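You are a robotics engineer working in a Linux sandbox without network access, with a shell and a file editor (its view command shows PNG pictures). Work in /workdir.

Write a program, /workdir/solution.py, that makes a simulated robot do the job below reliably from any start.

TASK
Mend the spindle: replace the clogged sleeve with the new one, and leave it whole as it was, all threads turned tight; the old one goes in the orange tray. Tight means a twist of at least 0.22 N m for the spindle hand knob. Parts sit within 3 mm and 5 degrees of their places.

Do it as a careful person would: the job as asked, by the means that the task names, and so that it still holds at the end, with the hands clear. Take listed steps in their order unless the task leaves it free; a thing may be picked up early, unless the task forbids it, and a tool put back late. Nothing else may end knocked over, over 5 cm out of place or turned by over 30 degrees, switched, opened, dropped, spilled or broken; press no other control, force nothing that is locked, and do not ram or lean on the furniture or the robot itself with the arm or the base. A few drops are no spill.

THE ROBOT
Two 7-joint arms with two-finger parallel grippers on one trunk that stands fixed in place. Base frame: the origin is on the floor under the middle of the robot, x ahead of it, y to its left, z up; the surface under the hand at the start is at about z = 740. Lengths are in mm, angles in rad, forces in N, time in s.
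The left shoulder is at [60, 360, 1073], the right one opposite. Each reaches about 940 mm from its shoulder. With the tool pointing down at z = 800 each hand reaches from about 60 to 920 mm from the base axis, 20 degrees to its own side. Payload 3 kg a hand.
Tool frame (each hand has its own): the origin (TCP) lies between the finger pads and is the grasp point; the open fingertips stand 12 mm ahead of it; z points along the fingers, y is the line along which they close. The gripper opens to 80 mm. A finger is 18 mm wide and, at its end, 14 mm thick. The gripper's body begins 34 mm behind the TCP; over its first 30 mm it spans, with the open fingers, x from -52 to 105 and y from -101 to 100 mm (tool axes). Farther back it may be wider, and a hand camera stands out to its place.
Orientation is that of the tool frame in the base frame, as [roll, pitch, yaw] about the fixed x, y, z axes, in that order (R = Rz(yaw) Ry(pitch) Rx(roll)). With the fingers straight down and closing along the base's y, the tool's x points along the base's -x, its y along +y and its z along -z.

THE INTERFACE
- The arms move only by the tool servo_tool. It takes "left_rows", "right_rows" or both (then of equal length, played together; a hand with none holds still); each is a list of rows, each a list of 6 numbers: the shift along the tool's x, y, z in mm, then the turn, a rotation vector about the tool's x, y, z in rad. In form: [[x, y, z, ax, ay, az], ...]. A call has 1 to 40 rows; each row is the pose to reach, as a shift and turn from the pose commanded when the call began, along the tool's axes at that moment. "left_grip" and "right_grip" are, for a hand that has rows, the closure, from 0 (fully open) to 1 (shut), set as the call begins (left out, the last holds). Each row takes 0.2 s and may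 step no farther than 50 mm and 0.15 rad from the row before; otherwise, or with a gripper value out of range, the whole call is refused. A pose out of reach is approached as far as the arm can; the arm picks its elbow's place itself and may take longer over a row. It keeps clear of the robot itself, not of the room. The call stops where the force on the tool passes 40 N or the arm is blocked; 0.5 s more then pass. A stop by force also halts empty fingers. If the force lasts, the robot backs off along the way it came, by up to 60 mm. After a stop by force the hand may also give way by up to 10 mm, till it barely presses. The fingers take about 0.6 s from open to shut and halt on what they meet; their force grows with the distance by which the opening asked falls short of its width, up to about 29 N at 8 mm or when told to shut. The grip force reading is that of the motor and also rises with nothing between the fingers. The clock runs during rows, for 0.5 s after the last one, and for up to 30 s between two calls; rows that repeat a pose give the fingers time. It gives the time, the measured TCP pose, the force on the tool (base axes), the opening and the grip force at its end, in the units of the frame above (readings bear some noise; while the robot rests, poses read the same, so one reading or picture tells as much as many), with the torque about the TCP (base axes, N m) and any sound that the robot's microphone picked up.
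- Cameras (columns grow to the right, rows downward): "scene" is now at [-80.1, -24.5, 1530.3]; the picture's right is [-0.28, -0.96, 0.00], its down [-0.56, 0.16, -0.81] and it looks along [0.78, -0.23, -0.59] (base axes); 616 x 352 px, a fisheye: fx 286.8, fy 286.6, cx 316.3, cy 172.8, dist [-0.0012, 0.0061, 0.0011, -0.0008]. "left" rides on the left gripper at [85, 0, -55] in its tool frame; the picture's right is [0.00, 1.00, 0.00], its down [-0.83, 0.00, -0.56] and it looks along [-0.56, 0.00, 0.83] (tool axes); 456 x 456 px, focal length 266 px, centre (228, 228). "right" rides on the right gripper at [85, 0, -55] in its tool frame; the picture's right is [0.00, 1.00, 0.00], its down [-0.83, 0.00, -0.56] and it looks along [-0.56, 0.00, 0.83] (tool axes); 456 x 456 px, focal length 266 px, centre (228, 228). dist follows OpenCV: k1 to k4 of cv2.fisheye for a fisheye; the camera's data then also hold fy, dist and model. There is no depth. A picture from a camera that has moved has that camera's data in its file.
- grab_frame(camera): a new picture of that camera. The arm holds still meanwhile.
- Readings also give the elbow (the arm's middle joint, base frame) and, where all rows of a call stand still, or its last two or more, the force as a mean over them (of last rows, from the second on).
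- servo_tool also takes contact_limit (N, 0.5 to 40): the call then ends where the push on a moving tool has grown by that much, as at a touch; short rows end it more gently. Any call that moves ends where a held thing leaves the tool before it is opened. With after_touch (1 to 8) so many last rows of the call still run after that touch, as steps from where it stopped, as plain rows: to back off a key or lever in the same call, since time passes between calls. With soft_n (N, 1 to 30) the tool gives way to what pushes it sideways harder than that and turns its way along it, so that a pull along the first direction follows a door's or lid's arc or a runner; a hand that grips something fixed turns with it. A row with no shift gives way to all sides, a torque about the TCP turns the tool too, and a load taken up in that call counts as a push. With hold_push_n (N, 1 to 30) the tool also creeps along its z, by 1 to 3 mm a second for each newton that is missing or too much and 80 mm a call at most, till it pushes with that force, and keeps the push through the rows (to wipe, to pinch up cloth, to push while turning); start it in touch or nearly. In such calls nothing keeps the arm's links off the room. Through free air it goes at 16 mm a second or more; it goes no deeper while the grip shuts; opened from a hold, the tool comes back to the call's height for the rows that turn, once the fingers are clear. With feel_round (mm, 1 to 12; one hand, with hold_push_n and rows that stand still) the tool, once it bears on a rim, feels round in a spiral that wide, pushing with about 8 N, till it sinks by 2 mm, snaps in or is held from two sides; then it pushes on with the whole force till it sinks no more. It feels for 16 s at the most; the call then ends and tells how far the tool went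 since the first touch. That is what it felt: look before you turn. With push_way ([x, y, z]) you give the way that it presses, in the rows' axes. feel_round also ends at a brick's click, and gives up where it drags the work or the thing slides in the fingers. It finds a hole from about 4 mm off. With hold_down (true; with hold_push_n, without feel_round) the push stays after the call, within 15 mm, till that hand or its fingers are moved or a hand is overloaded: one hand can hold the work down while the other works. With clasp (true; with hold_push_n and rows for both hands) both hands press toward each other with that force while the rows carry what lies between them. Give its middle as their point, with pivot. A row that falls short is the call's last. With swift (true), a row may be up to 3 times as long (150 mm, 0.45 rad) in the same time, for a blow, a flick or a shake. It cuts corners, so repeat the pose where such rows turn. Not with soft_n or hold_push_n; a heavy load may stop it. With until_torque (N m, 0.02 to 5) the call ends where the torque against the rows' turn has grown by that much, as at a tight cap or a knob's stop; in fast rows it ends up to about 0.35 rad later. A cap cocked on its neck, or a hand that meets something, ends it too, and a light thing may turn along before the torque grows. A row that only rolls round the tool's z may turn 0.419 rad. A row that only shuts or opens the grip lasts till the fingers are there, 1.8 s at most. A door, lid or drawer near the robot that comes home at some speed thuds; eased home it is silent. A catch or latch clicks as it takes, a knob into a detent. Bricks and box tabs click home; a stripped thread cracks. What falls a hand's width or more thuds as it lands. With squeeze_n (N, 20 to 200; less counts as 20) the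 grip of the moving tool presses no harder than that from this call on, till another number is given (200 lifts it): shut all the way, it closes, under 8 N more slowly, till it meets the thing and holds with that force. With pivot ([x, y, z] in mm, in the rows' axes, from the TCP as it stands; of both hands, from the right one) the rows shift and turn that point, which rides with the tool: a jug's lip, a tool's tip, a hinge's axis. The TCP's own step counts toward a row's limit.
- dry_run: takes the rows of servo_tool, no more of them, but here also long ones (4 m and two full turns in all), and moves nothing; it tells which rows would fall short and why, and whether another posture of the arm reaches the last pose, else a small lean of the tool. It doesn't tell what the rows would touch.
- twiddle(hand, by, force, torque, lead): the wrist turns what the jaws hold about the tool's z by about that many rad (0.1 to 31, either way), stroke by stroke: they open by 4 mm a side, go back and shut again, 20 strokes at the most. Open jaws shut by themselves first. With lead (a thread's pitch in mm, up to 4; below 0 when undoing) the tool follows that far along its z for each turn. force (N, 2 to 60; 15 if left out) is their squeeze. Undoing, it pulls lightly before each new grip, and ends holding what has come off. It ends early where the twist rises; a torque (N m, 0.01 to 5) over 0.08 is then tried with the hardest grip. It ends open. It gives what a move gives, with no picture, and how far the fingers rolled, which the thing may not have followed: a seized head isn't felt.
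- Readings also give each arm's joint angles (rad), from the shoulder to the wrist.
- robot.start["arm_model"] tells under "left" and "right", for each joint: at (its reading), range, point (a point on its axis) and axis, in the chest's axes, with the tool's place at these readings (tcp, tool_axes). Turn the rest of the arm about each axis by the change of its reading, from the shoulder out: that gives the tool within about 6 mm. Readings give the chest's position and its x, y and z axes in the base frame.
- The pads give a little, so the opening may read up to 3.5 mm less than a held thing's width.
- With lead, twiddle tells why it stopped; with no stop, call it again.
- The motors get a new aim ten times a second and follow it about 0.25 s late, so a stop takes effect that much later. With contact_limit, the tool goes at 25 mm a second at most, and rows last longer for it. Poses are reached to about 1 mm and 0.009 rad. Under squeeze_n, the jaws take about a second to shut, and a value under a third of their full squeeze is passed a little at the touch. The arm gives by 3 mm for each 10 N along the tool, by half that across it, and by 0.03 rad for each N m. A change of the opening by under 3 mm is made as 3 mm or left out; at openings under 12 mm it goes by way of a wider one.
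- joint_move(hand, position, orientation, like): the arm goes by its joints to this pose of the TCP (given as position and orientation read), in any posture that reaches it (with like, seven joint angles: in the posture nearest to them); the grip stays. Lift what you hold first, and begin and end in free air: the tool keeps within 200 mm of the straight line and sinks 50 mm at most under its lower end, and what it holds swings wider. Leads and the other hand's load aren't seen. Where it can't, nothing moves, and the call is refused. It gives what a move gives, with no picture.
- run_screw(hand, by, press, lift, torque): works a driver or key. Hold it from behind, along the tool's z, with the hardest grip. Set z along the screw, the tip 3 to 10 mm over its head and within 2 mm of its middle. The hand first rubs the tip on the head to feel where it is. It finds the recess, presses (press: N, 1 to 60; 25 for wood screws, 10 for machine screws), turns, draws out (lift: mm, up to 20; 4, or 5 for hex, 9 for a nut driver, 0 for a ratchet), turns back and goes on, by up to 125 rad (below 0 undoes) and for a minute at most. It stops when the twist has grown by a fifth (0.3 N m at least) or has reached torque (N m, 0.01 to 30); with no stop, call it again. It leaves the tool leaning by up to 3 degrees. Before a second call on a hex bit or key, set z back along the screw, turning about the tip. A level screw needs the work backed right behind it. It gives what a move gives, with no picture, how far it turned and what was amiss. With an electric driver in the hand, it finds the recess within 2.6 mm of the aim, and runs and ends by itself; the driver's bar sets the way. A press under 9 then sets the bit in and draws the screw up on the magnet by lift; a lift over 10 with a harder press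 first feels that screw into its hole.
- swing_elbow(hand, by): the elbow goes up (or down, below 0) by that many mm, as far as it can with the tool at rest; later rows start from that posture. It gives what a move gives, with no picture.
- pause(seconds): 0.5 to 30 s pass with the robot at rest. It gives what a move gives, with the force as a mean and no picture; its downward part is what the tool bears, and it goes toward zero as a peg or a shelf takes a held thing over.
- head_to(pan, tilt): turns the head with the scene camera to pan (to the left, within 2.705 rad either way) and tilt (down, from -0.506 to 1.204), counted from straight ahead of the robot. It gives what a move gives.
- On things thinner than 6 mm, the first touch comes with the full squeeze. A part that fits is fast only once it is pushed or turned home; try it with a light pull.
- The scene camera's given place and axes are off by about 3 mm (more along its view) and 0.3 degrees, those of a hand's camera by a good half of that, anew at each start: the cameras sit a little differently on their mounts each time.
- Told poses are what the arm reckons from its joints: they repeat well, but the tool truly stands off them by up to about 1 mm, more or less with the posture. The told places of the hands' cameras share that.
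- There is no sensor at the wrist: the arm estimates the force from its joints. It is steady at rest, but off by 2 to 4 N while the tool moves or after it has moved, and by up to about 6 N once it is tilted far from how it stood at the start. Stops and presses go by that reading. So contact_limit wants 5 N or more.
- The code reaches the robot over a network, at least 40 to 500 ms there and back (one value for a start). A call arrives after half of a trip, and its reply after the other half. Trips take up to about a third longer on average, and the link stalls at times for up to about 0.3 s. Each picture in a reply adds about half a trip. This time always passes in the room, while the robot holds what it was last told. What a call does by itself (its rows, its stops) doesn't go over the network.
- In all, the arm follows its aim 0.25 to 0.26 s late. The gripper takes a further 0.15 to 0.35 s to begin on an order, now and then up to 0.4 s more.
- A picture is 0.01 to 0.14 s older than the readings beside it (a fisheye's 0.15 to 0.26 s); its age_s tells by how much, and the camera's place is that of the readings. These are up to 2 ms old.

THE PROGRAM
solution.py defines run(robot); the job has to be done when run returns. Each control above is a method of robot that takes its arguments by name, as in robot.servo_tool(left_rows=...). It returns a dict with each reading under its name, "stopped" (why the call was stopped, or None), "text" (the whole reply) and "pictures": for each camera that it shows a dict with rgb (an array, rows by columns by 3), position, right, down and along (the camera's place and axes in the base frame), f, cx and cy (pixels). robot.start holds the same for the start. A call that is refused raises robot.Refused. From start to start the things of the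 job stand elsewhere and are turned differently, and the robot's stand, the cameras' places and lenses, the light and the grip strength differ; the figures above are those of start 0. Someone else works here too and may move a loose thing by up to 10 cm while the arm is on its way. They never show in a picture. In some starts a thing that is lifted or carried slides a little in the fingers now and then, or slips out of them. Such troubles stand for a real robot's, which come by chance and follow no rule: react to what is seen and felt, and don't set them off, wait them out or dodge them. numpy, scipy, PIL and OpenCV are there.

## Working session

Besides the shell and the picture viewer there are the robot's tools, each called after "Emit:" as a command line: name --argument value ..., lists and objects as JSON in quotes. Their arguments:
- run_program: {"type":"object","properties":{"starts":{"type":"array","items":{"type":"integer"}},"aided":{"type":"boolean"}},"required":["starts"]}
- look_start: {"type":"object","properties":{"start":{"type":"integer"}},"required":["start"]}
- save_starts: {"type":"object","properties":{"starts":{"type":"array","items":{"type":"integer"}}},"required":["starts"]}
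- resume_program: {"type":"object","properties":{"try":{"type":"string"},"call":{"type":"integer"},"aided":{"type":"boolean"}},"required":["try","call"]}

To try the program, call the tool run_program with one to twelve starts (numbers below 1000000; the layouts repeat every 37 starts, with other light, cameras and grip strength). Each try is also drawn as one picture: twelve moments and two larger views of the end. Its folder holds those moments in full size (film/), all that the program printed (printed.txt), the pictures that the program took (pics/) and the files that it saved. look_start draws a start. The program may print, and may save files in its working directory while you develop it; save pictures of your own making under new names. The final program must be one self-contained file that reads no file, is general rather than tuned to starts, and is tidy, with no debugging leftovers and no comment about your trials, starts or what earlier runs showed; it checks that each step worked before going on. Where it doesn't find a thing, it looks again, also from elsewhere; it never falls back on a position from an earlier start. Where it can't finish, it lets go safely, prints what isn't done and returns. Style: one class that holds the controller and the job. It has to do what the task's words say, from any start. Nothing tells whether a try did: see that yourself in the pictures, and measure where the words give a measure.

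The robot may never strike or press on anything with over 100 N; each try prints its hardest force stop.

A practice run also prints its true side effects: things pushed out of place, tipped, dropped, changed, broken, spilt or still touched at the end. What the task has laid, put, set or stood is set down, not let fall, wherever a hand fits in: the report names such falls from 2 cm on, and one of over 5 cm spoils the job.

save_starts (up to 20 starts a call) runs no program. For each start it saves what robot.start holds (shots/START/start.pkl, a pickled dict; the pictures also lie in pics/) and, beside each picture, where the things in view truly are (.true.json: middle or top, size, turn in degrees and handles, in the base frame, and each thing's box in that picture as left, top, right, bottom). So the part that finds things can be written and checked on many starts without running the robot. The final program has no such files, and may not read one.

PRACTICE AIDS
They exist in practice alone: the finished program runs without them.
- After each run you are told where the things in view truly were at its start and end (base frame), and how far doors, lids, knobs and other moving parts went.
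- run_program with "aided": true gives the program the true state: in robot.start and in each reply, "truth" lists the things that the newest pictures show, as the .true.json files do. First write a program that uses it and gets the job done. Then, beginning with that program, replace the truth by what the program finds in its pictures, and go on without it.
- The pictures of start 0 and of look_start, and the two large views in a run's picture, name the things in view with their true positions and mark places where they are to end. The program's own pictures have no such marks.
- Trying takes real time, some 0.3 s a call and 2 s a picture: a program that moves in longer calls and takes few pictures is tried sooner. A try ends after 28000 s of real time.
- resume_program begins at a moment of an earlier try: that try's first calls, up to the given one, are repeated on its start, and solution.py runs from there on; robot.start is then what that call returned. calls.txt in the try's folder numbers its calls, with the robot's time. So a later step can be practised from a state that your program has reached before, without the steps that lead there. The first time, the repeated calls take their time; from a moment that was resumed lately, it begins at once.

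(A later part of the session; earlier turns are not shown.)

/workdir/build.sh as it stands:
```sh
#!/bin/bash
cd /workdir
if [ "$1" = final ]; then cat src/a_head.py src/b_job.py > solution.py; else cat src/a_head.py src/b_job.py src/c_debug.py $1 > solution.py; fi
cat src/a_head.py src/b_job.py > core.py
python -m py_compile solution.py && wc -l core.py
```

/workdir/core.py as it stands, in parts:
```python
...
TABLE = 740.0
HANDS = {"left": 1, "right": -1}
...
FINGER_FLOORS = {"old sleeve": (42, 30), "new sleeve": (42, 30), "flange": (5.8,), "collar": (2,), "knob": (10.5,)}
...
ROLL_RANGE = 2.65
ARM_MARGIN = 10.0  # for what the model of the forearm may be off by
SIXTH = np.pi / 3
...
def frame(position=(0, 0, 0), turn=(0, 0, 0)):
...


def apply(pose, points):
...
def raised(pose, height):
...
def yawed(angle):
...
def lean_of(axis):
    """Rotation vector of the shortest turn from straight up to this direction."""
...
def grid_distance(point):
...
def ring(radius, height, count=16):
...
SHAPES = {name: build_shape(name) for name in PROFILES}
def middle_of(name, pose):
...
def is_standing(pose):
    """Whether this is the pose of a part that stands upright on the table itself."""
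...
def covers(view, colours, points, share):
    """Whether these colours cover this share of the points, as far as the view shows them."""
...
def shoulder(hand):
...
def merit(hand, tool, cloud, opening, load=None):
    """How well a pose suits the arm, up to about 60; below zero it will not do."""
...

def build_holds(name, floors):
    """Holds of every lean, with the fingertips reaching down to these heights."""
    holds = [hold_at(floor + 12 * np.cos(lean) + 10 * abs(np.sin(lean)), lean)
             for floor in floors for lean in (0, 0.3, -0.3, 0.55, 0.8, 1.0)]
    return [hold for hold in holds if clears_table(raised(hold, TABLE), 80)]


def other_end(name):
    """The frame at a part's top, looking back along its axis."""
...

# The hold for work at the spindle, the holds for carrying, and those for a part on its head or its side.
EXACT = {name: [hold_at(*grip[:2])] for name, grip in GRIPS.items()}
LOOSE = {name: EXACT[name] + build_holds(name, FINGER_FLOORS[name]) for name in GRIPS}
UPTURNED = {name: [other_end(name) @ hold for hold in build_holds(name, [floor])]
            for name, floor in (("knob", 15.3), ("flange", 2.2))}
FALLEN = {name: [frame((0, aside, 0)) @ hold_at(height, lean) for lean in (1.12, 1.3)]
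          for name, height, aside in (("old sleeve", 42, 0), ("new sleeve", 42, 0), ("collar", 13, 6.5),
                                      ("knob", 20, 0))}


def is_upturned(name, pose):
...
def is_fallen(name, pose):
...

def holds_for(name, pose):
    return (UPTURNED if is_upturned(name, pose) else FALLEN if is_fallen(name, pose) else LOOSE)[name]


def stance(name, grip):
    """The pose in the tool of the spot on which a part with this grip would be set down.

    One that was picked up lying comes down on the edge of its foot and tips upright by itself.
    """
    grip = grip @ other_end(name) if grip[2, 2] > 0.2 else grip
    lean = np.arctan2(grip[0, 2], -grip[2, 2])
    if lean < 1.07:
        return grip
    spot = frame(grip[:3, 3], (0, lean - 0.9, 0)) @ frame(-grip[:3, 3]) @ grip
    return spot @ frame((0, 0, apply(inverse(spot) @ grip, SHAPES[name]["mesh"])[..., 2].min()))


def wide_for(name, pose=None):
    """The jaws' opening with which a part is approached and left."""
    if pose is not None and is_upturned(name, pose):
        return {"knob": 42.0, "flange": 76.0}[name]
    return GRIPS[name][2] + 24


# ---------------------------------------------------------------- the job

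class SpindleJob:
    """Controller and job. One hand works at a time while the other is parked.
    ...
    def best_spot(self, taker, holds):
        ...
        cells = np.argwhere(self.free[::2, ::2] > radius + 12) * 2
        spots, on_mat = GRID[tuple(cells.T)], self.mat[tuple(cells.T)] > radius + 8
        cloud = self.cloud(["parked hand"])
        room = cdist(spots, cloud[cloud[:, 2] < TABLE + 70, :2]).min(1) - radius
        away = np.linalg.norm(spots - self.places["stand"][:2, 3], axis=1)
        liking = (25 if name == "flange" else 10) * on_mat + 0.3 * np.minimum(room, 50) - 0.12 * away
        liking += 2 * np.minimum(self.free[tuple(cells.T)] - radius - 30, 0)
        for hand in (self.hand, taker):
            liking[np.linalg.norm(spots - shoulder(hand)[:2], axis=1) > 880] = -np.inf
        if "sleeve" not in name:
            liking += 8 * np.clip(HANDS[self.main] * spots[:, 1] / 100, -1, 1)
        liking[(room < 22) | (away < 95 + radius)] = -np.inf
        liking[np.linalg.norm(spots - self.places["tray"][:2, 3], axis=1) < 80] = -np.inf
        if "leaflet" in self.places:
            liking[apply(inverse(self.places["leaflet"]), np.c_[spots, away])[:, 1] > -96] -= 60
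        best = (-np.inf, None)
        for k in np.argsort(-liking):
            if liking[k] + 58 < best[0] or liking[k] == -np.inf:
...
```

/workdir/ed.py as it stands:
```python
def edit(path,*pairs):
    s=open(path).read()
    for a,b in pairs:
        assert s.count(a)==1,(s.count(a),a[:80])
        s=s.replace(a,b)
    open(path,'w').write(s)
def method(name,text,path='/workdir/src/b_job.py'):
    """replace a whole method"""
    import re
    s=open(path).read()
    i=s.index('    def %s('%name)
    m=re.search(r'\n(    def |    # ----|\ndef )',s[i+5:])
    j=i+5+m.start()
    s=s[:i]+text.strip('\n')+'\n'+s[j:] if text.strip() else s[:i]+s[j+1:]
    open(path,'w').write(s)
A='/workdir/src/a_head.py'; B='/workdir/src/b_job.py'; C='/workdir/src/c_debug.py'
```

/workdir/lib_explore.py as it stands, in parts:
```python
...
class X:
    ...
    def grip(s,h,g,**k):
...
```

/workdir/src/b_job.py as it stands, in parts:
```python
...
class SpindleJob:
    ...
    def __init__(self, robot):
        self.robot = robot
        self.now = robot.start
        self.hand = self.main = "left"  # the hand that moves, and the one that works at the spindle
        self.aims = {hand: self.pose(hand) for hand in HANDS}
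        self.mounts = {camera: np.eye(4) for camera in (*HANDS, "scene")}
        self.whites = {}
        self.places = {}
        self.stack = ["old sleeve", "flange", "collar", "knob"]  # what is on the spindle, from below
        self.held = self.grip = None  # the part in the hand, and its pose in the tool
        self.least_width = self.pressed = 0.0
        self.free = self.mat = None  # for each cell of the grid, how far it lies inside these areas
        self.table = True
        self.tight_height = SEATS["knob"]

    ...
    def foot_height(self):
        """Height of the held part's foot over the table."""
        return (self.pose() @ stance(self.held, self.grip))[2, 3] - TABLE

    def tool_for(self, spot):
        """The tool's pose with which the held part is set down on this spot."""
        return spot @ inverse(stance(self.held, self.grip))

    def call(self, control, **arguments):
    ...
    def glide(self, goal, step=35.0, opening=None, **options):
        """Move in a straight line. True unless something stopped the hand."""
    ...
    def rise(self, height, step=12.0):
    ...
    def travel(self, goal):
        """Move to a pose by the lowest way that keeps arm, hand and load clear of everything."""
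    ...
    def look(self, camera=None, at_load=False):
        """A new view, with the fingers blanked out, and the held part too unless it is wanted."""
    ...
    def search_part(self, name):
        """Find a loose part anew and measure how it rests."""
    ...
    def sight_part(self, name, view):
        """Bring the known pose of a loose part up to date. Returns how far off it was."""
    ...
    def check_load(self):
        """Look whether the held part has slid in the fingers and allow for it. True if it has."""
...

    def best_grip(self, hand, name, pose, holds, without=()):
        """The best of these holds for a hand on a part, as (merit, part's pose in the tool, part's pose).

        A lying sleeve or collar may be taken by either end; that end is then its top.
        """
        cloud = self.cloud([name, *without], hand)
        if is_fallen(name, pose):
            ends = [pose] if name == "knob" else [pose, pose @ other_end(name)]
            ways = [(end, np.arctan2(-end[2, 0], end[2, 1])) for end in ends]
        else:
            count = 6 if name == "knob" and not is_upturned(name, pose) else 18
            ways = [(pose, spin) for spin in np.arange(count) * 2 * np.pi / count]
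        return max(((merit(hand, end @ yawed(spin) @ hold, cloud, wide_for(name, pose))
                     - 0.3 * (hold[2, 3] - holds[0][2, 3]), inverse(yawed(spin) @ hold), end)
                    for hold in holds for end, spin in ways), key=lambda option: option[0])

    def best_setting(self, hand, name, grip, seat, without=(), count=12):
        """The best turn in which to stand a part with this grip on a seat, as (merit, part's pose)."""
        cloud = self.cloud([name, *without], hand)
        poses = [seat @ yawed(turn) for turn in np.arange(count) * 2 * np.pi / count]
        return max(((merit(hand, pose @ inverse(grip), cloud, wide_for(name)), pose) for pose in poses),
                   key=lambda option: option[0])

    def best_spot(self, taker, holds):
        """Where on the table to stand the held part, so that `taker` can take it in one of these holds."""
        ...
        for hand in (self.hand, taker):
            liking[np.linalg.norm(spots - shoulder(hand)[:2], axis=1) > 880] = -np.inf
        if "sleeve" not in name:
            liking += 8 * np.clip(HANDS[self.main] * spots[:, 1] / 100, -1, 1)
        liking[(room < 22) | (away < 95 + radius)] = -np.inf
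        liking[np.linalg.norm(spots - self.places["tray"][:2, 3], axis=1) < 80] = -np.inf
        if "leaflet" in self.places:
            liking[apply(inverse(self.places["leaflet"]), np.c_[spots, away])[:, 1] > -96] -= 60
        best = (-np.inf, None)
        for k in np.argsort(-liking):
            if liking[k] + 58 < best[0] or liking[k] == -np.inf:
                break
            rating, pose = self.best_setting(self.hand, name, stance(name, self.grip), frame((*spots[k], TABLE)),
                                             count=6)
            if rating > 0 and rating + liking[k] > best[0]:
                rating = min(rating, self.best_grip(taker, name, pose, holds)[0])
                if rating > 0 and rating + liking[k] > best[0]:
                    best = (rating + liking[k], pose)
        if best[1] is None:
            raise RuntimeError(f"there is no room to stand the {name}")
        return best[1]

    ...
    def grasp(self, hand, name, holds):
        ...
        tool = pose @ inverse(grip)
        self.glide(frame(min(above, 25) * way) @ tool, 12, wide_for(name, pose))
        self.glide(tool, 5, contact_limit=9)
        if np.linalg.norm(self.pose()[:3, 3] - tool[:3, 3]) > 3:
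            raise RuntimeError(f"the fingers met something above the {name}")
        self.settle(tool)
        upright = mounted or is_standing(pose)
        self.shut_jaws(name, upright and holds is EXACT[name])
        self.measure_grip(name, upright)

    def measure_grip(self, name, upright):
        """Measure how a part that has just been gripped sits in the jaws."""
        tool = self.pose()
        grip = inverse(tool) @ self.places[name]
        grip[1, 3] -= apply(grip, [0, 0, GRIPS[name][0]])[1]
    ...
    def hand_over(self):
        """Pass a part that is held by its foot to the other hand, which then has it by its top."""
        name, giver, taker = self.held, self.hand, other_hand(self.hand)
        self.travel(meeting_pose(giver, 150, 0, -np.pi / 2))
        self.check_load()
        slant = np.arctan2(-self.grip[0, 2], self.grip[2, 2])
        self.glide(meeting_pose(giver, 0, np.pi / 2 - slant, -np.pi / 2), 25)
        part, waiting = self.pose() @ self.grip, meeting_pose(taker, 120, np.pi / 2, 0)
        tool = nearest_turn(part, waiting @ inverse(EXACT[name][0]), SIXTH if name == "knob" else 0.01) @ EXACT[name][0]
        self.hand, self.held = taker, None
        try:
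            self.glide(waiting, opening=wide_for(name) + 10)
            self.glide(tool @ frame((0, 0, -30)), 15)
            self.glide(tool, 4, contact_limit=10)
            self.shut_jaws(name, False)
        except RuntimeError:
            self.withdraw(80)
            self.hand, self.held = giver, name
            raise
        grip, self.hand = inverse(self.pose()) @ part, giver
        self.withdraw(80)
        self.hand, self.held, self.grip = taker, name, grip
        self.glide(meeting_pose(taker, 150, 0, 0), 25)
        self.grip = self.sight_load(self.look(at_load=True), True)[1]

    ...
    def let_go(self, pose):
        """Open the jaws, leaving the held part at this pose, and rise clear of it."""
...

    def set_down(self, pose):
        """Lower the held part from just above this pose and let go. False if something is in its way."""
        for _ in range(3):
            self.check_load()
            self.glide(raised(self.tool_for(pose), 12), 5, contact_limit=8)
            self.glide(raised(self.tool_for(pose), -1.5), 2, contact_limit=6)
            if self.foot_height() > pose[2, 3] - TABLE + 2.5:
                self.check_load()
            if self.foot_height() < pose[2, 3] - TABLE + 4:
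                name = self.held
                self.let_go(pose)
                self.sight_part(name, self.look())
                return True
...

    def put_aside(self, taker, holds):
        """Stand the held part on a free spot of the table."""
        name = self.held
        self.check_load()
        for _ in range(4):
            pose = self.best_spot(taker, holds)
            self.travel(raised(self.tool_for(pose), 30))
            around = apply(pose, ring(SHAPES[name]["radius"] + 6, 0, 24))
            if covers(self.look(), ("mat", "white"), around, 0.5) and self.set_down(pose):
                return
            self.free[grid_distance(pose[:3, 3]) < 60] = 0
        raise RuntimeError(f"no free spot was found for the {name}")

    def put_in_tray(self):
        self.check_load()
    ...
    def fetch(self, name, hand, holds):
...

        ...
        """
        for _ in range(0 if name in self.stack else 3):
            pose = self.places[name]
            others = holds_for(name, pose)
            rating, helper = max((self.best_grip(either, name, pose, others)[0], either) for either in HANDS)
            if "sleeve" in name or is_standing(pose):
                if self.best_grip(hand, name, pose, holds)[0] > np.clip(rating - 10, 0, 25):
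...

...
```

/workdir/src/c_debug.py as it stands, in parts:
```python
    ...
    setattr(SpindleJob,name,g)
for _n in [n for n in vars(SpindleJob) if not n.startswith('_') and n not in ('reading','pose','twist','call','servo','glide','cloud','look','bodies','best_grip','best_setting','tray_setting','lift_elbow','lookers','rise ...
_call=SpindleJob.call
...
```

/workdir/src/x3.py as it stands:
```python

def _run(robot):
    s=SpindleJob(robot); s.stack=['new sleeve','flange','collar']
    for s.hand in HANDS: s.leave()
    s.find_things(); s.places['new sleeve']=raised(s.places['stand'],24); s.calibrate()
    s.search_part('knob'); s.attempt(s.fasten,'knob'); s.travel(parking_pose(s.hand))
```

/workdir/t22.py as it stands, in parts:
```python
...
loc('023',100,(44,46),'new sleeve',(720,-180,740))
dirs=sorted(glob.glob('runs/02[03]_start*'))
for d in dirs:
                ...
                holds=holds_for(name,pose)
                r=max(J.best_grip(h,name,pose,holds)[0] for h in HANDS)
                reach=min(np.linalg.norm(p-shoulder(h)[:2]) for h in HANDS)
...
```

Emit:
run_program --starts '[120,122,123,124,125,126,127,128,129,130,131,132]' --aided true

```text
start 120: the program ran to its end; ended at 746 s after 466 calls; force stops 0; side effects: none; picture: runs/026_start120/film.png
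truly, at the start (base frame, mm): sanding spindle stand middle [701.0, -59.0, 800.0], turned 102.0 degrees; new sleeve middle [637.0, -312.0, 773.0], turned 103.0 degrees; top flange middle [701.0, -59.0, 827.0], turned 102.0 degrees; brass spacing collar middle [701.0, -59.0, 842.0], turned 102.0 degrees; spindle hand knob middle [701.0, -59.0, 863.0], turned 102.0 degrees; clogged sleeve middle [701.0, -59.0, 791.0], turned 102.0 degrees; scrap tray top [720.0, 268.0, 744.0], turned 97.0 degrees; spindle leaflet middle [432.0, -87.0, 873.0], turned 83.0 degrees; orange tray middle [720.0, 268.0, 757.0], turned 97.0 degrees; sleeve board middle [700.0, -240.0, 745.0], turned 90.0 degrees; blue cloth middle [377.0, 458.0, 759.0], its own corners [[423.0, 411.0, 741.0], [466.0, 482.0, 759.0], [284.0, 501.0, 741.0], [287.0, 357.0, 741.0]], 27% lying open
truly, at the end (base frame, mm): sanding spindle stand middle [701.0, -59.0, 800.0], turned 102.0 degrees; new sleeve middle [701.0, -59.0, 791.0], turned 162.0 degrees; top flange middle [702.0, -59.0, 827.0], turned -61.0 degrees; spindle hand knob middle [890.0, -110.0, 756.0], turned 64.0 degrees; clogged sleeve middle [725.0, 271.0, 771.0], turned -140.0 degrees; scrap tray top [720.0, 268.0, 744.0], turned 97.0 degrees; blue cloth middle [377.0, 458.0, 759.0], its own corners [[423.0, 411.0, 741.0], [466.0, 482.0, 759.0], [284.0, 501.0, 741.0], [287.0, 357.0, 741.0]], 27% lying open
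Trouble: the flange left the fingers.
Trouble: the knob left the fingers.
Trouble: the knob cannot be reached.
Trouble: the knob cannot be reached.
Trouble: the knob cannot be reached.
Trouble: the knob cannot be reached.
Trouble: the knob cannot be reached.
Trouble: the knob cannot be reached.
Trouble: the knob cannot be reached.
Trouble: the knob cannot be reached.
Stopping: the knob could not be dealt with. Not done: fasten knob, confirm scrapped old sleeve
cpu 31

start 122: the program ran to its end; ended at 665 s after 450 calls; force stops 0; side effects: none; picture: runs/026_start122/film.png
truly, at the start (base frame, mm): sanding spindle stand middle [744.0, -112.0, 800.0], turned 62.0 degrees; new sleeve middle [654.0, -319.0, 778.0], turned 121.0 degrees; top flange middle [744.0, -112.0, 827.0], turned 62.0 degrees; brass spacing collar middle [744.0, -112.0, 842.0], turned 62.0 degrees; spindle hand knob middle [744.0, -112.0, 863.0], turned 62.0 degrees; clogged sleeve middle [744.0, -112.0, 791.0], turned 62.0 degrees; scrap tray top [735.0, 266.0, 744.0], turned 78.0 degrees; orange tray middle [735.0, 266.0, 757.0], turned 78.0 degrees; spindle leaflet middle [439.0, 29.0, 873.0], turned 96.0 degrees; sleeve board middle [700.0, -290.0, 745.0], turned 90.0 degrees; blue cloth middle [377.0, 408.0, 759.0], its own corners [[423.0, 361.0, 741.0], [466.0, 432.0, 759.0], [284.0, 451.0, 741.0], [287.0, 307.0, 741.0]], 27% lying open
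truly, at the end (base frame, mm): sanding spindle stand middle [744.0, -112.0, 800.0], turned 62.0 degrees; new sleeve middle [744.0, -112.0, 791.0], turned -178.0 degrees; top flange middle [744.0, -112.0, 827.0], turned 37.0 degrees; brass spacing collar middle [744.0, -112.0, 842.0], turned -166.0 degrees; spindle hand knob middle [744.0, -112.0, 863.0], turned -79.0 degrees; clogged sleeve middle [732.0, 267.0, 771.0], turned 110.0 degrees; scrap tray top [735.0, 266.0, 744.0], turned 78.0 degrees; blue cloth middle [377.0, 408.0, 759.0], its own corners [[423.0, 361.0, 741.0], [466.0, 432.0, 759.0], [284.0, 451.0, 741.0], [287.0, 307.0, 741.0]], 27% lying open
The new sleeve is on, the knob is tight and the old sleeve is in the tray.
cpu 17

start 123: the program ran to its end; ended at 620 s after 442 calls; force stops 0; side effects: none; picture: runs/026_start123/film.png
truly, at the start (base frame, mm): sanding spindle stand middle [708.0, -95.0, 800.0], turned 128.0 degrees; new sleeve middle [639.0, -301.0, 775.0], turned -78.0 degrees; top flange middle [708.0, -95.0, 827.0], turned 128.0 degrees; brass spacing collar middle [708.0, -95.0, 842.0], turned 128.0 degrees; spindle hand knob middle [708.0, -95.0, 863.0], turned 128.0 degrees; clogged sleeve middle [708.0, -95.0, 791.0], turned 128.0 degrees; scrap tray top [762.0, 228.0, 744.0], turned 72.0 degrees; sleeve board middle [700.0, -340.0, 745.0], turned 90.0 degrees; orange tray middle [762.0, 228.0, 757.0], turned 72.0 degrees; spindle leaflet middle [451.0, 40.0, 873.0], turned 85.0 degrees; blue cloth middle [377.0, 358.0, 759.0], its own corners [[423.0, 311.0, 741.0], [466.0, 382.0, 759.0], [284.0, 401.0, 741.0], [287.0, 257.0, 741.0]], 27% lying open
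truly, at the end (base frame, mm): sanding spindle stand middle [709.0, -94.0, 800.0], turned 127.0 degrees; new sleeve middle [708.0, -95.0, 791.0], turned -18.0 degrees; top flange middle [709.0, -95.0, 827.0], turned 12.0 degrees; spindle hand knob middle [709.0, -94.0, 863.0], turned -14.0 degrees; clogged sleeve middle [768.0, 233.0, 771.0], turned -140.0 degrees; scrap tray top [762.0, 228.0, 744.0], turned 72.0 degrees; blue cloth middle [377.0, 358.0, 759.0], its own corners [[423.0, 311.0, 741.0], [466.0, 382.0, 759.0], [284.0, 401.0, 741.0], [287.0, 257.0, 741.0]], 27% lying open
Trouble: the collar is not where it was.
The new sleeve is on, the knob is tight and the old sleeve is in the tray.
cpu 18

start 124: the program ran to its end; ended at 644 s after 457 calls; force stops 0; side effects: none; picture: runs/026_start124/film.png
truly, at the start (base frame, mm): sanding spindle stand middle [646.0, -19.0, 800.0], turned 95.0 degrees; new sleeve middle [647.0, -259.0, 778.0], turned 1.0 degrees; top flange middle [646.0, -19.0, 827.0], turned 95.0 degrees; brass spacing collar middle [646.0, -19.0, 842.0], turned 95.0 degrees; spindle hand knob middle [646.0, -19.0, 863.0], turned 95.0 degrees; clogged sleeve middle [646.0, -19.0, 791.0], turned 95.0 degrees; scrap tray top [718.0, 268.0, 744.0], turned 106.0 degrees; spindle leaflet middle [439.0, -47.0, 873.0], turned 94.0 degrees; orange tray middle [718.0, 268.0, 757.0], turned 106.0 degrees; sleeve board middle [700.0, -240.0, 745.0], turned 90.0 degrees; blue cloth middle [377.0, 458.0, 759.0], its own corners [[423.0, 411.0, 741.0], [466.0, 482.0, 759.0], [284.0, 501.0, 741.0], [287.0, 357.0, 741.0]], 27% lying open
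truly, at the end (base frame, mm): sanding spindle stand middle [646.0, -19.0, 800.0], turned 95.0 degrees; new sleeve middle [646.0, -19.0, 791.0], turned 46.0 degrees; top flange middle [646.0, -19.0, 827.0], turned 111.0 degrees; spindle hand knob middle [646.0, -19.0, 863.0], turned -65.0 degrees; clogged sleeve middle [722.0, 266.0, 771.0], turned -49.0 degrees; scrap tray top [718.0, 268.0, 744.0], turned 106.0 degrees; blue cloth middle [377.0, 458.0, 759.0], its own corners [[423.0, 411.0, 741.0], [466.0, 482.0, 759.0], [284.0, 501.0, 741.0], [287.0, 357.0, 741.0]], 27% lying open
The new sleeve is on, the knob is tight and the old sleeve is in the tray.
cpu 20

start 125: the program ran to its end; ended at 511 s after 375 calls; force stops 0; side effects: none; picture: runs/026_start125/film.png
truly, at the start (base frame, mm): sanding spindle stand middle [718.0, 170.0, 800.0], turned 138.0 degrees; new sleeve middle [640.0, -132.0, 774.0], turned -176.0 degrees; top flange middle [718.0, 170.0, 827.0], turned 138.0 degrees; brass spacing collar middle [718.0, 170.0, 842.0], turned 138.0 degrees; spindle hand knob middle [718.0, 170.0, 863.0], turned 138.0 degrees; clogged sleeve middle [718.0, 170.0, 791.0], turned 138.0 degrees; scrap tray top [779.0, 403.0, 744.0], turned 114.0 degrees; spindle leaflet middle [410.0, 55.0, 873.0], turned 96.0 degrees; blue cloth middle [377.0, 508.0, 759.0], its own corners [[423.0, 461.0, 741.0], [466.0, 532.0, 759.0], [284.0, 551.0, 741.0], [287.0, 407.0, 741.0]], 27% lying open; orange tray middle [779.0, 403.0, 757.0], turned 114.0 degrees; sleeve board middle [698.0, -178.0, 745.0], turned 93.0 degrees
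truly, at the end (base frame, mm): sanding spindle stand middle [718.0, 170.0, 800.0], turned 137.0 degrees; new sleeve middle [718.0, 171.0, 791.0], turned 76.0 degrees; top flange middle [717.0, 170.0, 827.0], turned 169.0 degrees; spindle hand knob middle [718.0, 170.0, 863.0], turned -23.0 degrees; clogged sleeve middle [781.0, 406.0, 771.0], turned 145.0 degrees; scrap tray top [779.0, 403.0, 744.0], turned 114.0 degrees; blue cloth middle [377.0, 508.0, 759.0], its own corners [[423.0, 461.0, 741.0], [466.0, 532.0, 759.0], [284.0, 551.0, 741.0], [287.0, 407.0, 741.0]], 27% lying open
The new sleeve is on, the knob is tight and the old sleeve is in the tray.
cpu 16

start 126: the program ran to its end; ended at 628 s after 427 calls; force stops 0; side effects: none; picture: runs/026_start126/film.png
truly, at the start (base frame, mm): sanding spindle stand middle [651.0, 109.0, 800.0], turned -65.0 degrees; new sleeve middle [819.0, 280.0, 778.0], turned -124.0 degrees; top flange middle [651.0, 109.0, 827.0], turned -65.0 degrees; brass spacing collar middle [651.0, 109.0, 842.0], turned -65.0 degrees; spindle hand knob middle [651.0, 109.0, 863.0], turned -65.0 degrees; clogged sleeve middle [651.0, 109.0, 791.0], turned -65.0 degrees; scrap tray top [697.0, -253.0, 744.0], turned -108.0 degrees; orange tray middle [697.0, -253.0, 757.0], turned -108.0 degrees
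truly, at the end (base frame, mm): sanding spindle stand middle [651.0, 109.0, 800.0], turned -66.0 degrees; new sleeve middle [650.0, 109.0, 791.0], turned -65.0 degrees; top flange middle [651.0, 109.0, 827.0], turned -61.0 degrees; brass spacing collar middle [650.0, 109.0, 842.0], turned -61.0 degrees; spindle hand knob middle [651.0, 109.0, 863.0], turned 146.0 degrees; clogged sleeve middle [699.0, -254.0, 771.0], turned -145.0 degrees; scrap tray top [697.0, -253.0, 744.0], turned -108.0 degrees
The new sleeve is on, the knob is tight and the old sleeve is in the tray.
cpu 14

start 127: the program ran to its end; ended at 653 s after 460 calls; force stops 0; side effects: none; picture: runs/026_start127/film.png
truly, at the start (base frame, mm): sanding spindle stand middle [536.0, 63.0, 800.0], turned -112.0 degrees; new sleeve middle [673.0, 244.0, 775.0], turned -138.0 degrees; top flange middle [536.0, 63.0, 827.0], turned -112.0 degrees; brass spacing collar middle [536.0, 63.0, 842.0], turned -112.0 degrees; spindle hand knob middle [536.0, 63.0, 863.0], turned -112.0 degrees; clogged sleeve middle [536.0, 63.0, 791.0], turned -112.0 degrees; scrap tray top [563.0, -364.0, 744.0], turned -117.0 degrees; sleeve board middle [603.0, 236.0, 745.0], turned -88.0 degrees; orange tray middle [563.0, -364.0, 757.0], turned -117.0 degrees; spindle leaflet middle [832.0, -106.0, 873.0], turned -95.0 degrees
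truly, at the end (base frame, mm): sanding spindle stand middle [536.0, 63.0, 800.0], turned -113.0 degrees; new sleeve middle [536.0, 63.0, 791.0], turned -75.0 degrees; top flange middle [536.0, 63.0, 827.0], turned -103.0 degrees; brass spacing collar middle [536.0, 62.0, 842.0], turned -106.0 degrees; spindle hand knob middle [536.0, 63.0, 863.0], turned 81.0 degrees; clogged sleeve middle [565.0, -365.0, 771.0], turned -146.0 degrees; scrap tray top [563.0, -364.0, 744.0], turned -117.0 degrees; orange tray middle [563.0, -364.0, 757.0], turned -117.0 degrees
Trouble: the new sleeve left the fingers.
The new sleeve is on, the knob is tight and the old sleeve is in the tray.
cpu 17

start 128: the program ran to its end; ended at 667 s after 481 calls; force stops 0; side effects: none; picture: runs/026_start128/film.png
truly, at the start (base frame, mm): sanding spindle stand middle [743.0, 78.0, 800.0], turned 140.0 degrees; new sleeve middle [635.0, -244.0, 773.0], turned -24.0 degrees; top flange middle [743.0, 78.0, 827.0], turned 140.0 degrees; brass spacing collar middle [743.0, 78.0, 842.0], turned 140.0 degrees; spindle hand knob middle [743.0, 78.0, 863.0], turned 140.0 degrees; clogged sleeve middle [743.0, 78.0, 791.0], turned 140.0 degrees; scrap tray top [757.0, 312.0, 744.0], turned 106.0 degrees; spindle leaflet middle [441.0, -33.0, 873.0], turned 82.0 degrees; sleeve board middle [700.0, -190.0, 745.0], turned 90.0 degrees; blue cloth middle [377.0, 508.0, 759.0], its own corners [[423.0, 461.0, 741.0], [466.0, 532.0, 759.0], [284.0, 551.0, 741.0], [287.0, 407.0, 741.0]], 27% lying open; orange tray middle [757.0, 312.0, 757.0], turned 106.0 degrees
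truly, at the end (base frame, mm): sanding spindle stand middle [743.0, 78.0, 800.0], turned 140.0 degrees; new sleeve middle [743.0, 77.0, 791.0], turned -91.0 degrees; top flange middle [743.0, 77.0, 827.0], turned 156.0 degrees; spindle hand knob middle [743.0, 78.0, 863.0], turned -34.0 degrees; clogged sleeve middle [760.0, 314.0, 771.0], turned 171.0 degrees; scrap tray top [757.0, 312.0, 744.0], turned 106.0 degrees; blue cloth middle [377.0, 508.0, 759.0], its own corners [[423.0, 461.0, 741.0], [466.0, 532.0, 759.0], [284.0, 551.0, 741.0], [287.0, 407.0, 741.0]], 27% lying open
Trouble: the new sleeve is not where it was.
Trouble: the new sleeve left the fingers.
The new sleeve is on, the knob is tight and the old sleeve is in the tray.
cpu 22

start 129: the program ran to its end; ended at 819 s after 503 calls; force stops 0; side effects: none; picture: runs/026_start129/film.png
truly, at the start (base frame, mm): sanding spindle stand middle [576.0, -27.0, 800.0], turned -81.0 degrees; new sleeve middle [718.0, 261.0, 778.0], turned -23.0 degrees; top flange middle [576.0, -27.0, 827.0], turned -81.0 degrees; brass spacing collar middle [576.0, -27.0, 842.0], turned -81.0 degrees; spindle hand knob middle [576.0, -27.0, 863.0], turned -81.0 degrees; clogged sleeve middle [576.0, -27.0, 791.0], turned -81.0 degrees; scrap tray top [576.0, -223.0, 744.0], turned -67.0 degrees; orange tray middle [576.0, -223.0, 757.0], turned -67.0 degrees; sleeve board middle [671.0, 262.0, 745.0], turned -83.0 degrees
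truly, at the end (base frame, mm): sanding spindle stand middle [576.0, -27.0, 800.0], turned -81.0 degrees; new sleeve middle [576.0, -27.0, 791.0], turned -53.0 degrees; top flange middle [575.0, -27.0, 827.0], turned -83.0 degrees; brass spacing collar middle [576.0, -27.0, 842.0], turned -75.0 degrees; spindle hand knob middle [576.0, -27.0, 863.0], turned 122.0 degrees; clogged sleeve middle [586.0, -225.0, 771.0], turned -95.0 degrees; scrap tray top [576.0, -223.0, 744.0], turned -67.0 degrees
The new sleeve is on, the knob is tight and the old sleeve is in the tray.
cpu 15

start 130: the program ran to its end; ended at 676 s after 446 calls; force stops 0; side effects: none; picture: runs/026_start130/film.png
truly, at the start (base frame, mm): sanding spindle stand middle [777.0, 47.0, 800.0], turned 76.0 degrees; new sleeve middle [640.0, -154.0, 778.0], turned 22.0 degrees; top flange middle [777.0, 47.0, 827.0], turned 76.0 degrees; brass spacing collar middle [777.0, 47.0, 842.0], turned 76.0 degrees; spindle hand knob middle [777.0, 47.0, 863.0], turned 76.0 degrees; clogged sleeve middle [777.0, 47.0, 791.0], turned 76.0 degrees; scrap tray top [726.0, 318.0, 744.0], turned 72.0 degrees; spindle leaflet middle [478.0, 176.0, 873.0], turned 95.0 degrees; sleeve board middle [694.0, -181.0, 745.0], turned 95.0 degrees; orange tray middle [726.0, 318.0, 757.0], turned 72.0 degrees; blue cloth middle [377.0, 508.0, 759.0], its own corners [[423.0, 461.0, 741.0], [466.0, 532.0, 759.0], [284.0, 551.0, 741.0], [287.0, 407.0, 741.0]], 27% lying open
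truly, at the end (base frame, mm): sanding spindle stand middle [776.0, 47.0, 800.0], turned 74.0 degrees; new sleeve middle [776.0, 48.0, 791.0], turned -162.0 degrees; top flange middle [777.0, 47.0, 827.0], turned 95.0 degrees; spindle hand knob middle [776.0, 47.0, 863.0], turned -93.0 degrees; clogged sleeve middle [730.0, 320.0, 771.0], turned 135.0 degrees; scrap tray top [726.0, 318.0, 744.0], turned 72.0 degrees; blue cloth middle [377.0, 508.0, 759.0], its own corners [[423.0, 461.0, 741.0], [466.0, 532.0, 759.0], [284.0, 551.0, 741.0], [287.0, 407.0, 741.0]], 27% lying open
Trouble: the collar left the fingers.
The new sleeve is on, the knob is tight and the old sleeve is in the tray.
cpu 18

start 131: the program ran to its end; ended at 648 s after 433 calls; force stops 0; side effects: none; picture: runs/026_start131/film.png
truly, at the start (base frame, mm): sanding spindle stand middle [546.0, -16.0, 800.0], turned -115.0 degrees; new sleeve middle [664.0, 262.0, 773.0], turned -86.0 degrees; top flange middle [546.0, -16.0, 827.0], turned -115.0 degrees; brass spacing collar middle [546.0, -16.0, 842.0], turned -115.0 degrees; spindle hand knob middle [546.0, -16.0, 863.0], turned -115.0 degrees; clogged sleeve middle [546.0, -16.0, 791.0], turned -115.0 degrees; scrap tray top [550.0, -297.0, 744.0], turned -117.0 degrees; sleeve board middle [607.0, 202.0, 745.0], turned -99.0 degrees; orange tray middle [550.0, -297.0, 757.0], turned -117.0 degrees; spindle leaflet middle [842.0, 14.0, 873.0], turned -81.0 degrees
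truly, at the end (base frame, mm): sanding spindle stand middle [545.0, -16.0, 800.0], turned -116.0 degrees; new sleeve middle [545.0, -16.0, 791.0], turned -86.0 degrees; top flange middle [545.0, -15.0, 827.0], turned -107.0 degrees; brass spacing collar middle [545.0, -16.0, 842.0], turned -107.0 degrees; spindle hand knob middle [545.0, -16.0, 863.0], turned 53.0 degrees; clogged sleeve middle [555.0, -300.0, 771.0], turned -145.0 degrees; scrap tray top [550.0, -297.0, 744.0], turned -117.0 degrees
The new sleeve is on, the knob is tight and the old sleeve is in the tray.
cpu 15

start 132: the program ran to its end; ended at 546 s after 403 calls; force stops 0; side effects: none; picture: runs/026_start132/film.png
truly, at the start (base frame, mm): sanding spindle stand middle [769.0, 69.0, 800.0], turned 99.0 degrees; new sleeve middle [624.0, -218.0, 774.0], turned 77.0 degrees; top flange middle [769.0, 69.0, 827.0], turned 99.0 degrees; brass spacing collar middle [769.0, 69.0, 842.0], turned 99.0 degrees; spindle hand knob middle [769.0, 69.0, 863.0], turned 99.0 degrees; clogged sleeve middle [769.0, 69.0, 791.0], turned 99.0 degrees; scrap tray top [699.0, 360.0, 744.0], turned 101.0 degrees; spindle leaflet middle [414.0, 31.0, 873.0], turned 82.0 degrees; orange tray middle [699.0, 360.0, 757.0], turned 101.0 degrees; blue cloth middle [377.0, 458.0, 759.0], its own corners [[423.0, 411.0, 741.0], [466.0, 482.0, 759.0], [284.0, 501.0, 741.0], [287.0, 357.0, 741.0]], 27% lying open; sleeve board middle [696.0, -223.0, 745.0], turned 88.0 degrees
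truly, at the end (base frame, mm): sanding spindle stand middle [769.0, 69.0, 800.0], turned 99.0 degrees; new sleeve middle [768.0, 69.0, 791.0], turned -90.0 degrees; top flange middle [769.0, 69.0, 827.0], turned 119.0 degrees; spindle hand knob middle [769.0, 69.0, 863.0], turned -88.0 degrees; clogged sleeve middle [707.0, 360.0, 771.0], turned 165.0 degrees; scrap tray top [699.0, 360.0, 744.0], turned 101.0 degrees; blue cloth middle [377.0, 458.0, 759.0], its own corners [[423.0, 411.0, 741.0], [466.0, 482.0, 759.0], [284.0, 501.0, 741.0], [287.0, 357.0, 741.0]], 27% lying open
The new sleeve is on, the knob is tight and the old sleeve is in the tray.
cpu 15
```

```bash
cd /workdir && cat > e4.py <<'E'
from ed import *
s=open(A).read()
i=s.index('def holds_for('); j=s.index('def wide_for(')
s=s[:i]+'''def holds_for(name, pose):
    return (UPTURNED if is_upturned(name, pose) else FALLEN if is_fallen(name, pose) else LOOSE)[name]


def footing(name, up):
    """The frame, within a part's own, that lies on the table while this direction of the part points up."""
    middle = middle_of(name, np.eye(4)) @ frame(turn=lean_of(up))
    return middle @ frame((0, 0, apply(inverse(middle), SHAPES[name]["mesh"])[..., 2].min()))


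def ways_round(name, pose, holds):
    """The frames, within a part's own, to which these holds can be applied, each with the part's pose.

    A lying sleeve or collar may be taken by either end; that end is then its top.
    """
    if not is_fallen(name, pose):
        count = 6 if name == "knob" and not is_upturned(name, pose) else 18
        return [(pose, yawed(spin)) for spin in np.arange(count) * 2 * np.pi / count]
    ends = [pose] if name == "knob" else [pose, pose @ other_end(name)]
    ways = [(end, yawed(np.arctan2(-end[2, 0], end[2, 1]))) for end in ends]
    if holds is not PINCHES[name]:
        return ways
    level, count = ways[0][1] @ footing(name, (pose @ ways[0][1])[2, :3]), 2 if "sleeve" in name else 18
    return [(pose, level @ yawed(spin)) for spin in np.arange(count) * 2 * np.pi / count]


'''+s[j:]
open(A,'w').write(s)
edit(A,
('''# The hold for work at the spindle, the holds for carrying, and those for a part on its head or its side.
''','''# The hold for work at the spindle, the holds for carrying, and those for a part on its head or its side.
# A pinch is counted from the table under a lying part, and only serves to shift it.
'''),
('''                                      ("knob", 20, 0))}
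''','''                                      ("knob", 20, 0))}
PINCHES = {name: build_holds([max(2, SHAPES[name]["radius"] - 12)]) for name in FALLEN}
'''),
('def build_holds(name, floors):','def build_holds(floors):'),
('build_holds(name, FINGER_FLOORS[name])','build_holds(FINGER_FLOORS[name])'),
('build_holds(name, [floor])','build_holds([floor])'))
method('best_grip','''
    def best_grip(self, hand, name, pose, holds, without=()):
        """The best of these holds for a hand on a part, as (merit, part's pose in the tool, part's pose)."""
        cloud, opening = self.cloud([name, *without], hand), wide_for(name, pose)
        return max(((merit(hand, end @ way @ hold, cloud, opening) - 0.3 * (hold[2, 3] - holds[0][2, 3]),
                     inverse(way @ hold), end)
                    for end, way in ways_round(name, pose, holds) for hold in holds), key=lambda option: option[0])
''')
s=open(B).read()
i=s.index('''        best = (-np.inf, None)
        for k in np.argsort'''); j=s.index('''        if best[1] is None:''')
s=s[:i]+'''        best, cloud = (-np.inf, None), self.cloud()
        for k in np.argsort(-liking):
            if liking[k] + 58 < best[0] or liking[k] == -np.inf:
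                break
            turns = [frame((*spots[k], TABLE), (0, 0, turn)) for turn in np.arange(6) * SIXTH]
            options = sorted(((merit(self.hand, self.tool_for(spot), cloud, wide_for(name)), spot) for spot in turns),
                             key=lambda option: -option[0])
            for rating, spot in options[:6 if is_fallen(name, self.resting(turns[0])) else 1]:
                if rating > 0 and rating + liking[k] > best[0]:
                    pose = self.resting(spot)
                    wanted = holds if is_standing(pose) else holds_for(name, pose)
                    rating = min(rating, self.best_grip(taker, name, pose, wanted)[0])
                    if rating > 0 and rating + liking[k] > best[0]:
                        best = (rating + liking[k], spot)
'''+s[j:]
open(B,'w').write(s)
edit(B,
('''        return (self.pose() @ stance(self.held, self.grip))[2, 3] - TABLE
''','''        return (self.pose() @ self.grip @ self.footing)[2, 3] - TABLE
'''),
('''        return spot @ inverse(stance(self.held, self.grip))
''','''        return spot @ inverse(self.grip @ self.footing)

    def resting(self, spot):
        """How the held part comes to rest on this spot: set on the edge of its foot, it tips upright."""
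        return spot if self.footing[2, 2] > 0.8 else spot @ inverse(self.footing)
'''),
('''        self.least_width = self.pressed = 0.0
''','''        self.footing = np.eye(4)  # the frame within the held part on which it is to be set down
        self.least_width = self.pressed = 0.0
'''),
('''        self.measure_grip(name, upright)
''','''        self.measure_grip(name, upright)
        if holds is FALLEN.get(name):
            self.footing = footing(name, np.array([np.sin(RIGHTING), 0, -np.cos(RIGHTING)]) @ self.grip[:3, :3])
        else:
            self.footing = np.eye(4) if pose[2, 2] > 0.7 else footing(name, pose[2, :3])
'''),
('''        self.hand, self.held, self.grip = taker, name, grip
''','''        self.hand, self.held, self.grip, self.footing = taker, name, grip, np.eye(4)
'''),
('''            rating, helper = max((self.best_grip(either, name, pose, others)[0], either) for either in HANDS)
''','''            rating, helper = self.best_hand(name, others)
            if rating < 10 and is_fallen(name, pose):
                others = PINCHES[name]
                rating, helper = self.best_hand(name, others)
'''),
('for _ in range(0 if name in self.stack else 3):','for _ in range(0 if name in self.stack else 4):'),
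('''    def best_setting(self,''','''    def best_hand(self, name, holds):
        """The hand that can best take a loose part in one of these holds, as (merit, hand)."""
        return max((self.best_grip(hand, name, self.places[name], holds)[0], hand) for hand in HANDS)

    def best_setting(self,'''))
method('set_down','''
    def set_down(self, spot):
        """Lower the held part from just above this spot and let go. False if something is in its way."""
        name, upright = self.held, self.footing[2, 2] > 0.999
        for _ in range(3):
            self.check_load()
            self.glide(raised(self.tool_for(spot), 12), 5, contact_limit=8)
            self.glide(raised(self.tool_for(spot), -1.5), 2, contact_limit=6)
            if self.foot_height() > spot[2, 3] - TABLE + 2.5:
                self.check_load()
            if self.foot_height() < spot[2, 3] - TABLE + (4 if upright else 12):
                self.let_go(self.resting(spot))
                if upright:
                    self.sight_part(name, self.look())
                else:
                    self.search_part(name)
                return True
            self.rise(15)
        return False
''')
method('put_aside','''
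    def put_aside(self, taker, holds):
        """Set the held part on a free spot of the table."""
        name = self.held
        self.check_load()
        for _ in range(4):
            spot = self.best_spot(taker, holds)
            self.travel(raised(self.tool_for(spot), 30))
            around = apply(spot, ring(SHAPES[name]["radius"] + 6, 0, 24))
            if covers(self.look(), ("mat", "white"), around, 0.5) and self.set_down(spot):
                return
            self.free[grid_distance(spot[:3, 3]) < 60] = 0
        raise RuntimeError(f"no free spot was found for the {name}")
''')
edit(A,('''ARM_MARGIN =''','''RIGHTING = 0.9  # the tool's lean with which a part that was picked up lying is set down
ARM_MARGIN ='''))
edit(C,("'mount_doubt'","'mount_doubt','resting'"))
E
python e4.py && ./build.sh && sed -i 's/r=max(J.best_grip(h,name,pose,holds)\[0\] for h in HANDS)/r=max(J.best_grip(h,name,pose,H_)[0] for h in HANDS for H_ in [holds]+[PINCHES.get(name)]*int(is_fallen(name,pose)))/; s/02\[03\]_start/02[036]_start/' t22.py && python t22.py > o.txt; tail -10 o.txt;  grep fail o.txt | awk '{r=0;for(i=1;i<=NF;i++)if($i=="reach")r=$(i+1); if(r<850)print}' | sort -k3,5 | cut -c1-90 | head -70; grep -n "count=\|count)" src/b_job.py | head -20
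```

```text
1697 core.py
('knob', 'up') 108 0.79 36.0
('knob', 'down') 108 0.86 44.0
('knob', 'side') 108 0.85 45.0
('knob', 'tilt') 108 0.86 43.0
('collar', 'up') 108 0.81 34.0
('collar', 'side') 108 0.82 34.0
('flange', 'up') 108 0.88 41.0
('flange', 'down') 108 0.82 45.0
('new sleeve', 'up') 108 0.88 58.0
('new sleeve', 'side') 108 0.65 32.0
  fail 129 collar side [ 526. -214.] r -15 reach 488 room 17 stand 192
  fail 124 collar side [481. -64.] r -34 reach 515 room 13 stand 171
  fail 117 collar side [633.  12.] r -11 reach 671 room 23 stand 104
  fail 105 collar side [686. 140.] r -10 reach 663 room 15 stand 98
  fail 2 collar side [783.  11.] r -30 reach 803 room 7 stand 200
  fail 122 collar side [784. -23.] r -11 reach 798 room 15 stand 97
  fail 128 collar side [813. -24.] r -10 reach 824 room 40 stand 123
  fail 132 collar side [854.  73.] r -35 reach 845 room 4 stand 86
  fail 105 collar up [663.  99.] r -16 reach 657 room 14 stand 97
  fail 2 collar up [709. -17.] r -14 reach 734 room 13 stand 120
  fail 120 collar up [793. -24.] r -13 reach 806 room 16 stand 98
  fail 128 collar up [811.   6.] r -15 reach 830 room 16 stand 98
  fail 118 collar up [839.  58.] r -12 reach 835 room 18 stand 100
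  fail 114 collar up [847. -44.] r -17 reach 848 room 13 stand 95
  fail 128 collar up [849.  62.] r -11 reach 843 room 25 stand 107
  fail 100 collar up [897. 241.] r -11 reach 845 room 44 stand 148
  fail 120 flange down [600. -76.] r -9 reach 610 room 4 stand 103
  fail 112 flange down [853.  89.] r -9 reach 838 room 54 stand 152
  fail 129 flange up [ 540. -220.] r -12 reach 500 room 13 stand 195
  fail 128 flange up [842. 110.] r -11 reach 821 room 6 stand 104
  fail 106 flange up [865. 100.] r -16 reach 846 room 18 stand 116
  fail 120 knob down [604. -63.] r -10 reach 619 room 7 stand 98
  fail 45 knob side [614. 118.] r -10 reach 605 room 10 stand 101
  fail 100 knob side [840. -50.] r -11 reach 839 room 80 stand 172
  fail 130 knob side [860.  94.] r -19 reach 843 room 4 stand 96
  fail 114 knob tilt [ 817. -103.] r -10 reach 800 room 9 stand 101
  fail 124 knob tilt [ 579. -124.] r -11 reach 571 room 19 stand 125
  fail 100 knob tilt [886. 177.] r -19 reach 846 room 2 stand 94
  fail 45 knob up [605.  23.] r -11 reach 641 room 19 stand 111
  fail 113 knob up [697.  -2.] r -12 reach 731 room 15 stand 116
  fail 116 knob up [770. -14.] r -10 reach 790 room 7 stand 98
  fail 120 knob up [780.   3.] r -12 reach 803 room 9 stand 101
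  fail 107 knob up [830.  53.] r -11 reach 829 room 1 stand 92
  fail 120 knob up [835. -16.] r -11 reach 848 room 49 stand 141
  fail 109 knob up [841.  50.] r -11 reach 841 room 57 stand 149
  fail 125 knob up [887. 184.] r -15 reach 846 room 79 stand 171
  fail 1 new sleeve side [ 750. -145.] r -10 reach 722 room 9 stand 106
  fail 100 new sleeve side [725.  63.] r -10 reach 728 room 8 stand 104
  fail 101 new sleeve side [720. -10.] r -12 reach 748 room 21 stand 118
  fail 104 new sleeve side [726. -80.] r -10 reach 722 room 12 stand 109
  fail 105 new sleeve side [659.  42.] r -18 reach 678 room 4 stand 101
  fail 105 new sleeve side [852. 106.] r -40 reach 832 room 5 stand 102
  fail 106 new sleeve side [794. 240.] r -10 reach 743 room 29 stand 177
  fail 109 new sleeve side [572. -74.] r -11 reach 586 room 34 stand 182
  fail 111 new sleeve side [735.  61.] r -11 reach 738 room 7 stand 104
  fail 112 new sleeve side [ 693. -103.] r -13 reach 683 room 22 stand 119
  fail 117 new sleeve side [743. 159.] r -10 reach 712 room 16 stand 157
  fail 117 new sleeve side [794. -89.] r -15 reach 783 room 11 stand 108
  fail 118 new sleeve side [616.  19.] r -12 reach 652 room 25 stand 163
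  fail 120 new sleeve side [809. -88.] r -13 reach 796 room 14 stand 111
  fail 122 new sleeve side [ 847. -203.] r -11 reach 803 room 40 stand 138
  fail 123 new sleeve side [778.  -5.] r -10 reach 801 room 15 stand 112
  fail 124 new sleeve side [592.  72.] r -10 reach 605 room 7 stand 104
  fail 128 new sleeve side [687. 178.] r -10 reach 653 room 19 stand 116
  fail 128 new sleeve side [811. 163.] r -10 reach 776 room 12 stand 109
  fail 129 new sleeve side [676. -57.] r -11 reach 686 room 7 stand 105
  fail 132 new sleeve side [697. 151.] r -10 reach 670 room 12 stand 109
  fail 73 new sleeve side [705.   2.] r -12 reach 737 room 8 stand 105
252:    def likely_places(self, name, views, count=1, allowed=True):
261:        return [pose for score, pose in match_pattern(views, PATTERNS[name], yaws, allowed, count)
264:    def candidates(self, name, last, count=1):
270:            yield from self.likely_places(name, views, count)
507:    def best_setting(self, hand, name, grip, seat, without=(), count=12):
510:        poses = [seat @ yawed(turn) for turn in np.arange(count) * 2 * np.pi / count]
```

```bash
cd /workdir && grep -n -A6 "left the tool" runs/026_start120/log.txt | grep "#" | cut -c1-150; ./build.sh src/x3.py
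```

```text
675:        #272 t448 r 18r  [676.9, 13.5, 927.7] tw 1.15 F [1.2, -0.5, -1.7] Tz -0.04 w 0.0 22.0 STOP stopped in row 10 (right hand): the held thing 
676-        #273 t450 r pause {'seconds': 0.8} [676.8, 13.5, 927.8] tw 1.15 F [0.9, -0.5, -1.5] Tz -0.05 w 0.0 21.8  
971:        #390 t614 r 6r  [800.5, -139.8, 873.8] tw 1.54 F [-0.3, -2.9, -0.9] Tz -0.15 w 0.0 22.7 STOP stopped in row 4 (right hand): the held thing
972-        #391 t616 r pause {'seconds': 0.8} [800.5, -139.4, 873.9] tw 1.54 F [-0.7, -2.8, -0.9] Tz -0.17 w 0.0 22.8  
1697 core.py
```

```bash
cd /workdir && python - <<'E'
from ed import *
edit(B,('''            liking[np.linalg.norm(spots - shoulder(hand)[:2], axis=1) > 880] = -np.inf
''','''            reach = np.linalg.norm(spots - shoulder(hand)[:2], axis=1)
            liking -= np.where(reach > 880, np.inf, 0.08 * np.maximum(reach - 680, 0))
'''))
E
./build.sh src/x3.py
```

```text
1698 core.py
```

Emit:
resume_program --try "026_start120" --call 391 --aided true

```text
start 120: the program ran to its end; ended at 871 s after 132 calls; force stops 0; side effects: none; picture: runs/027_start120/film.png
truly, at the start (base frame, mm): sanding spindle stand middle [701.0, -59.0, 800.0], turned 102.0 degrees; new sleeve middle [637.0, -312.0, 773.0], turned 103.0 degrees; top flange middle [701.0, -59.0, 827.0], turned 102.0 degrees; brass spacing collar middle [701.0, -59.0, 842.0], turned 102.0 degrees; spindle hand knob middle [701.0, -59.0, 863.0], turned 102.0 degrees; clogged sleeve middle [701.0, -59.0, 791.0], turned 102.0 degrees; scrap tray top [720.0, 268.0, 744.0], turned 97.0 degrees; spindle leaflet middle [432.0, -87.0, 873.0], turned 83.0 degrees; orange tray middle [720.0, 268.0, 757.0], turned 97.0 degrees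; sleeve board middle [700.0, -240.0, 745.0], turned 90.0 degrees; blue cloth middle [377.0, 458.0, 759.0], its own corners [[423.0, 411.0, 741.0], [466.0, 482.0, 759.0], [284.0, 501.0, 741.0], [287.0, 357.0, 741.0]], 27% lying open
truly, at the end (base frame, mm): sanding spindle stand middle [701.0, -59.0, 800.0], turned 102.0 degrees; new sleeve middle [701.0, -59.0, 791.0], turned 162.0 degrees; top flange middle [702.0, -59.0, 827.0], turned -61.0 degrees; brass spacing collar middle [701.0, -59.0, 842.0], turned 119.0 degrees; spindle hand knob middle [890.0, -110.0, 756.0], turned 64.0 degrees; clogged sleeve middle [725.0, 271.0, 771.0], turned -140.0 degrees; scrap tray top [720.0, 268.0, 744.0], turned 97.0 degrees; sleeve board middle [700.0, -240.0, 745.0], turned 90.0 degrees; blue cloth middle [377.0, 458.0, 759.0], its own corners [[423.0, 411.0, 741.0], [466.0, 482.0, 759.0], [284.0, 501.0, 741.0], [287.0, 357.0, 741.0]], 27% lying open; spindle leaflet middle [432.0, -87.0, 873.0], turned 83.0 degrees; orange tray middle [720.0, 268.0, 757.0], turned 97.0 degrees
Trouble: the knob cannot be reached.
Trouble: the knob cannot be reached.
Trouble: the knob cannot be reached.
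Trouble: the knob cannot be reached.
Trouble: the knob cannot be reached.
Trouble: the knob cannot be reached.
Trouble: the knob cannot be reached.
Trouble: the knob cannot be reached.
Trouble: the knob cannot be reached.
FAILED LookupError('the knob could not be dealt with')
cpu 25
```

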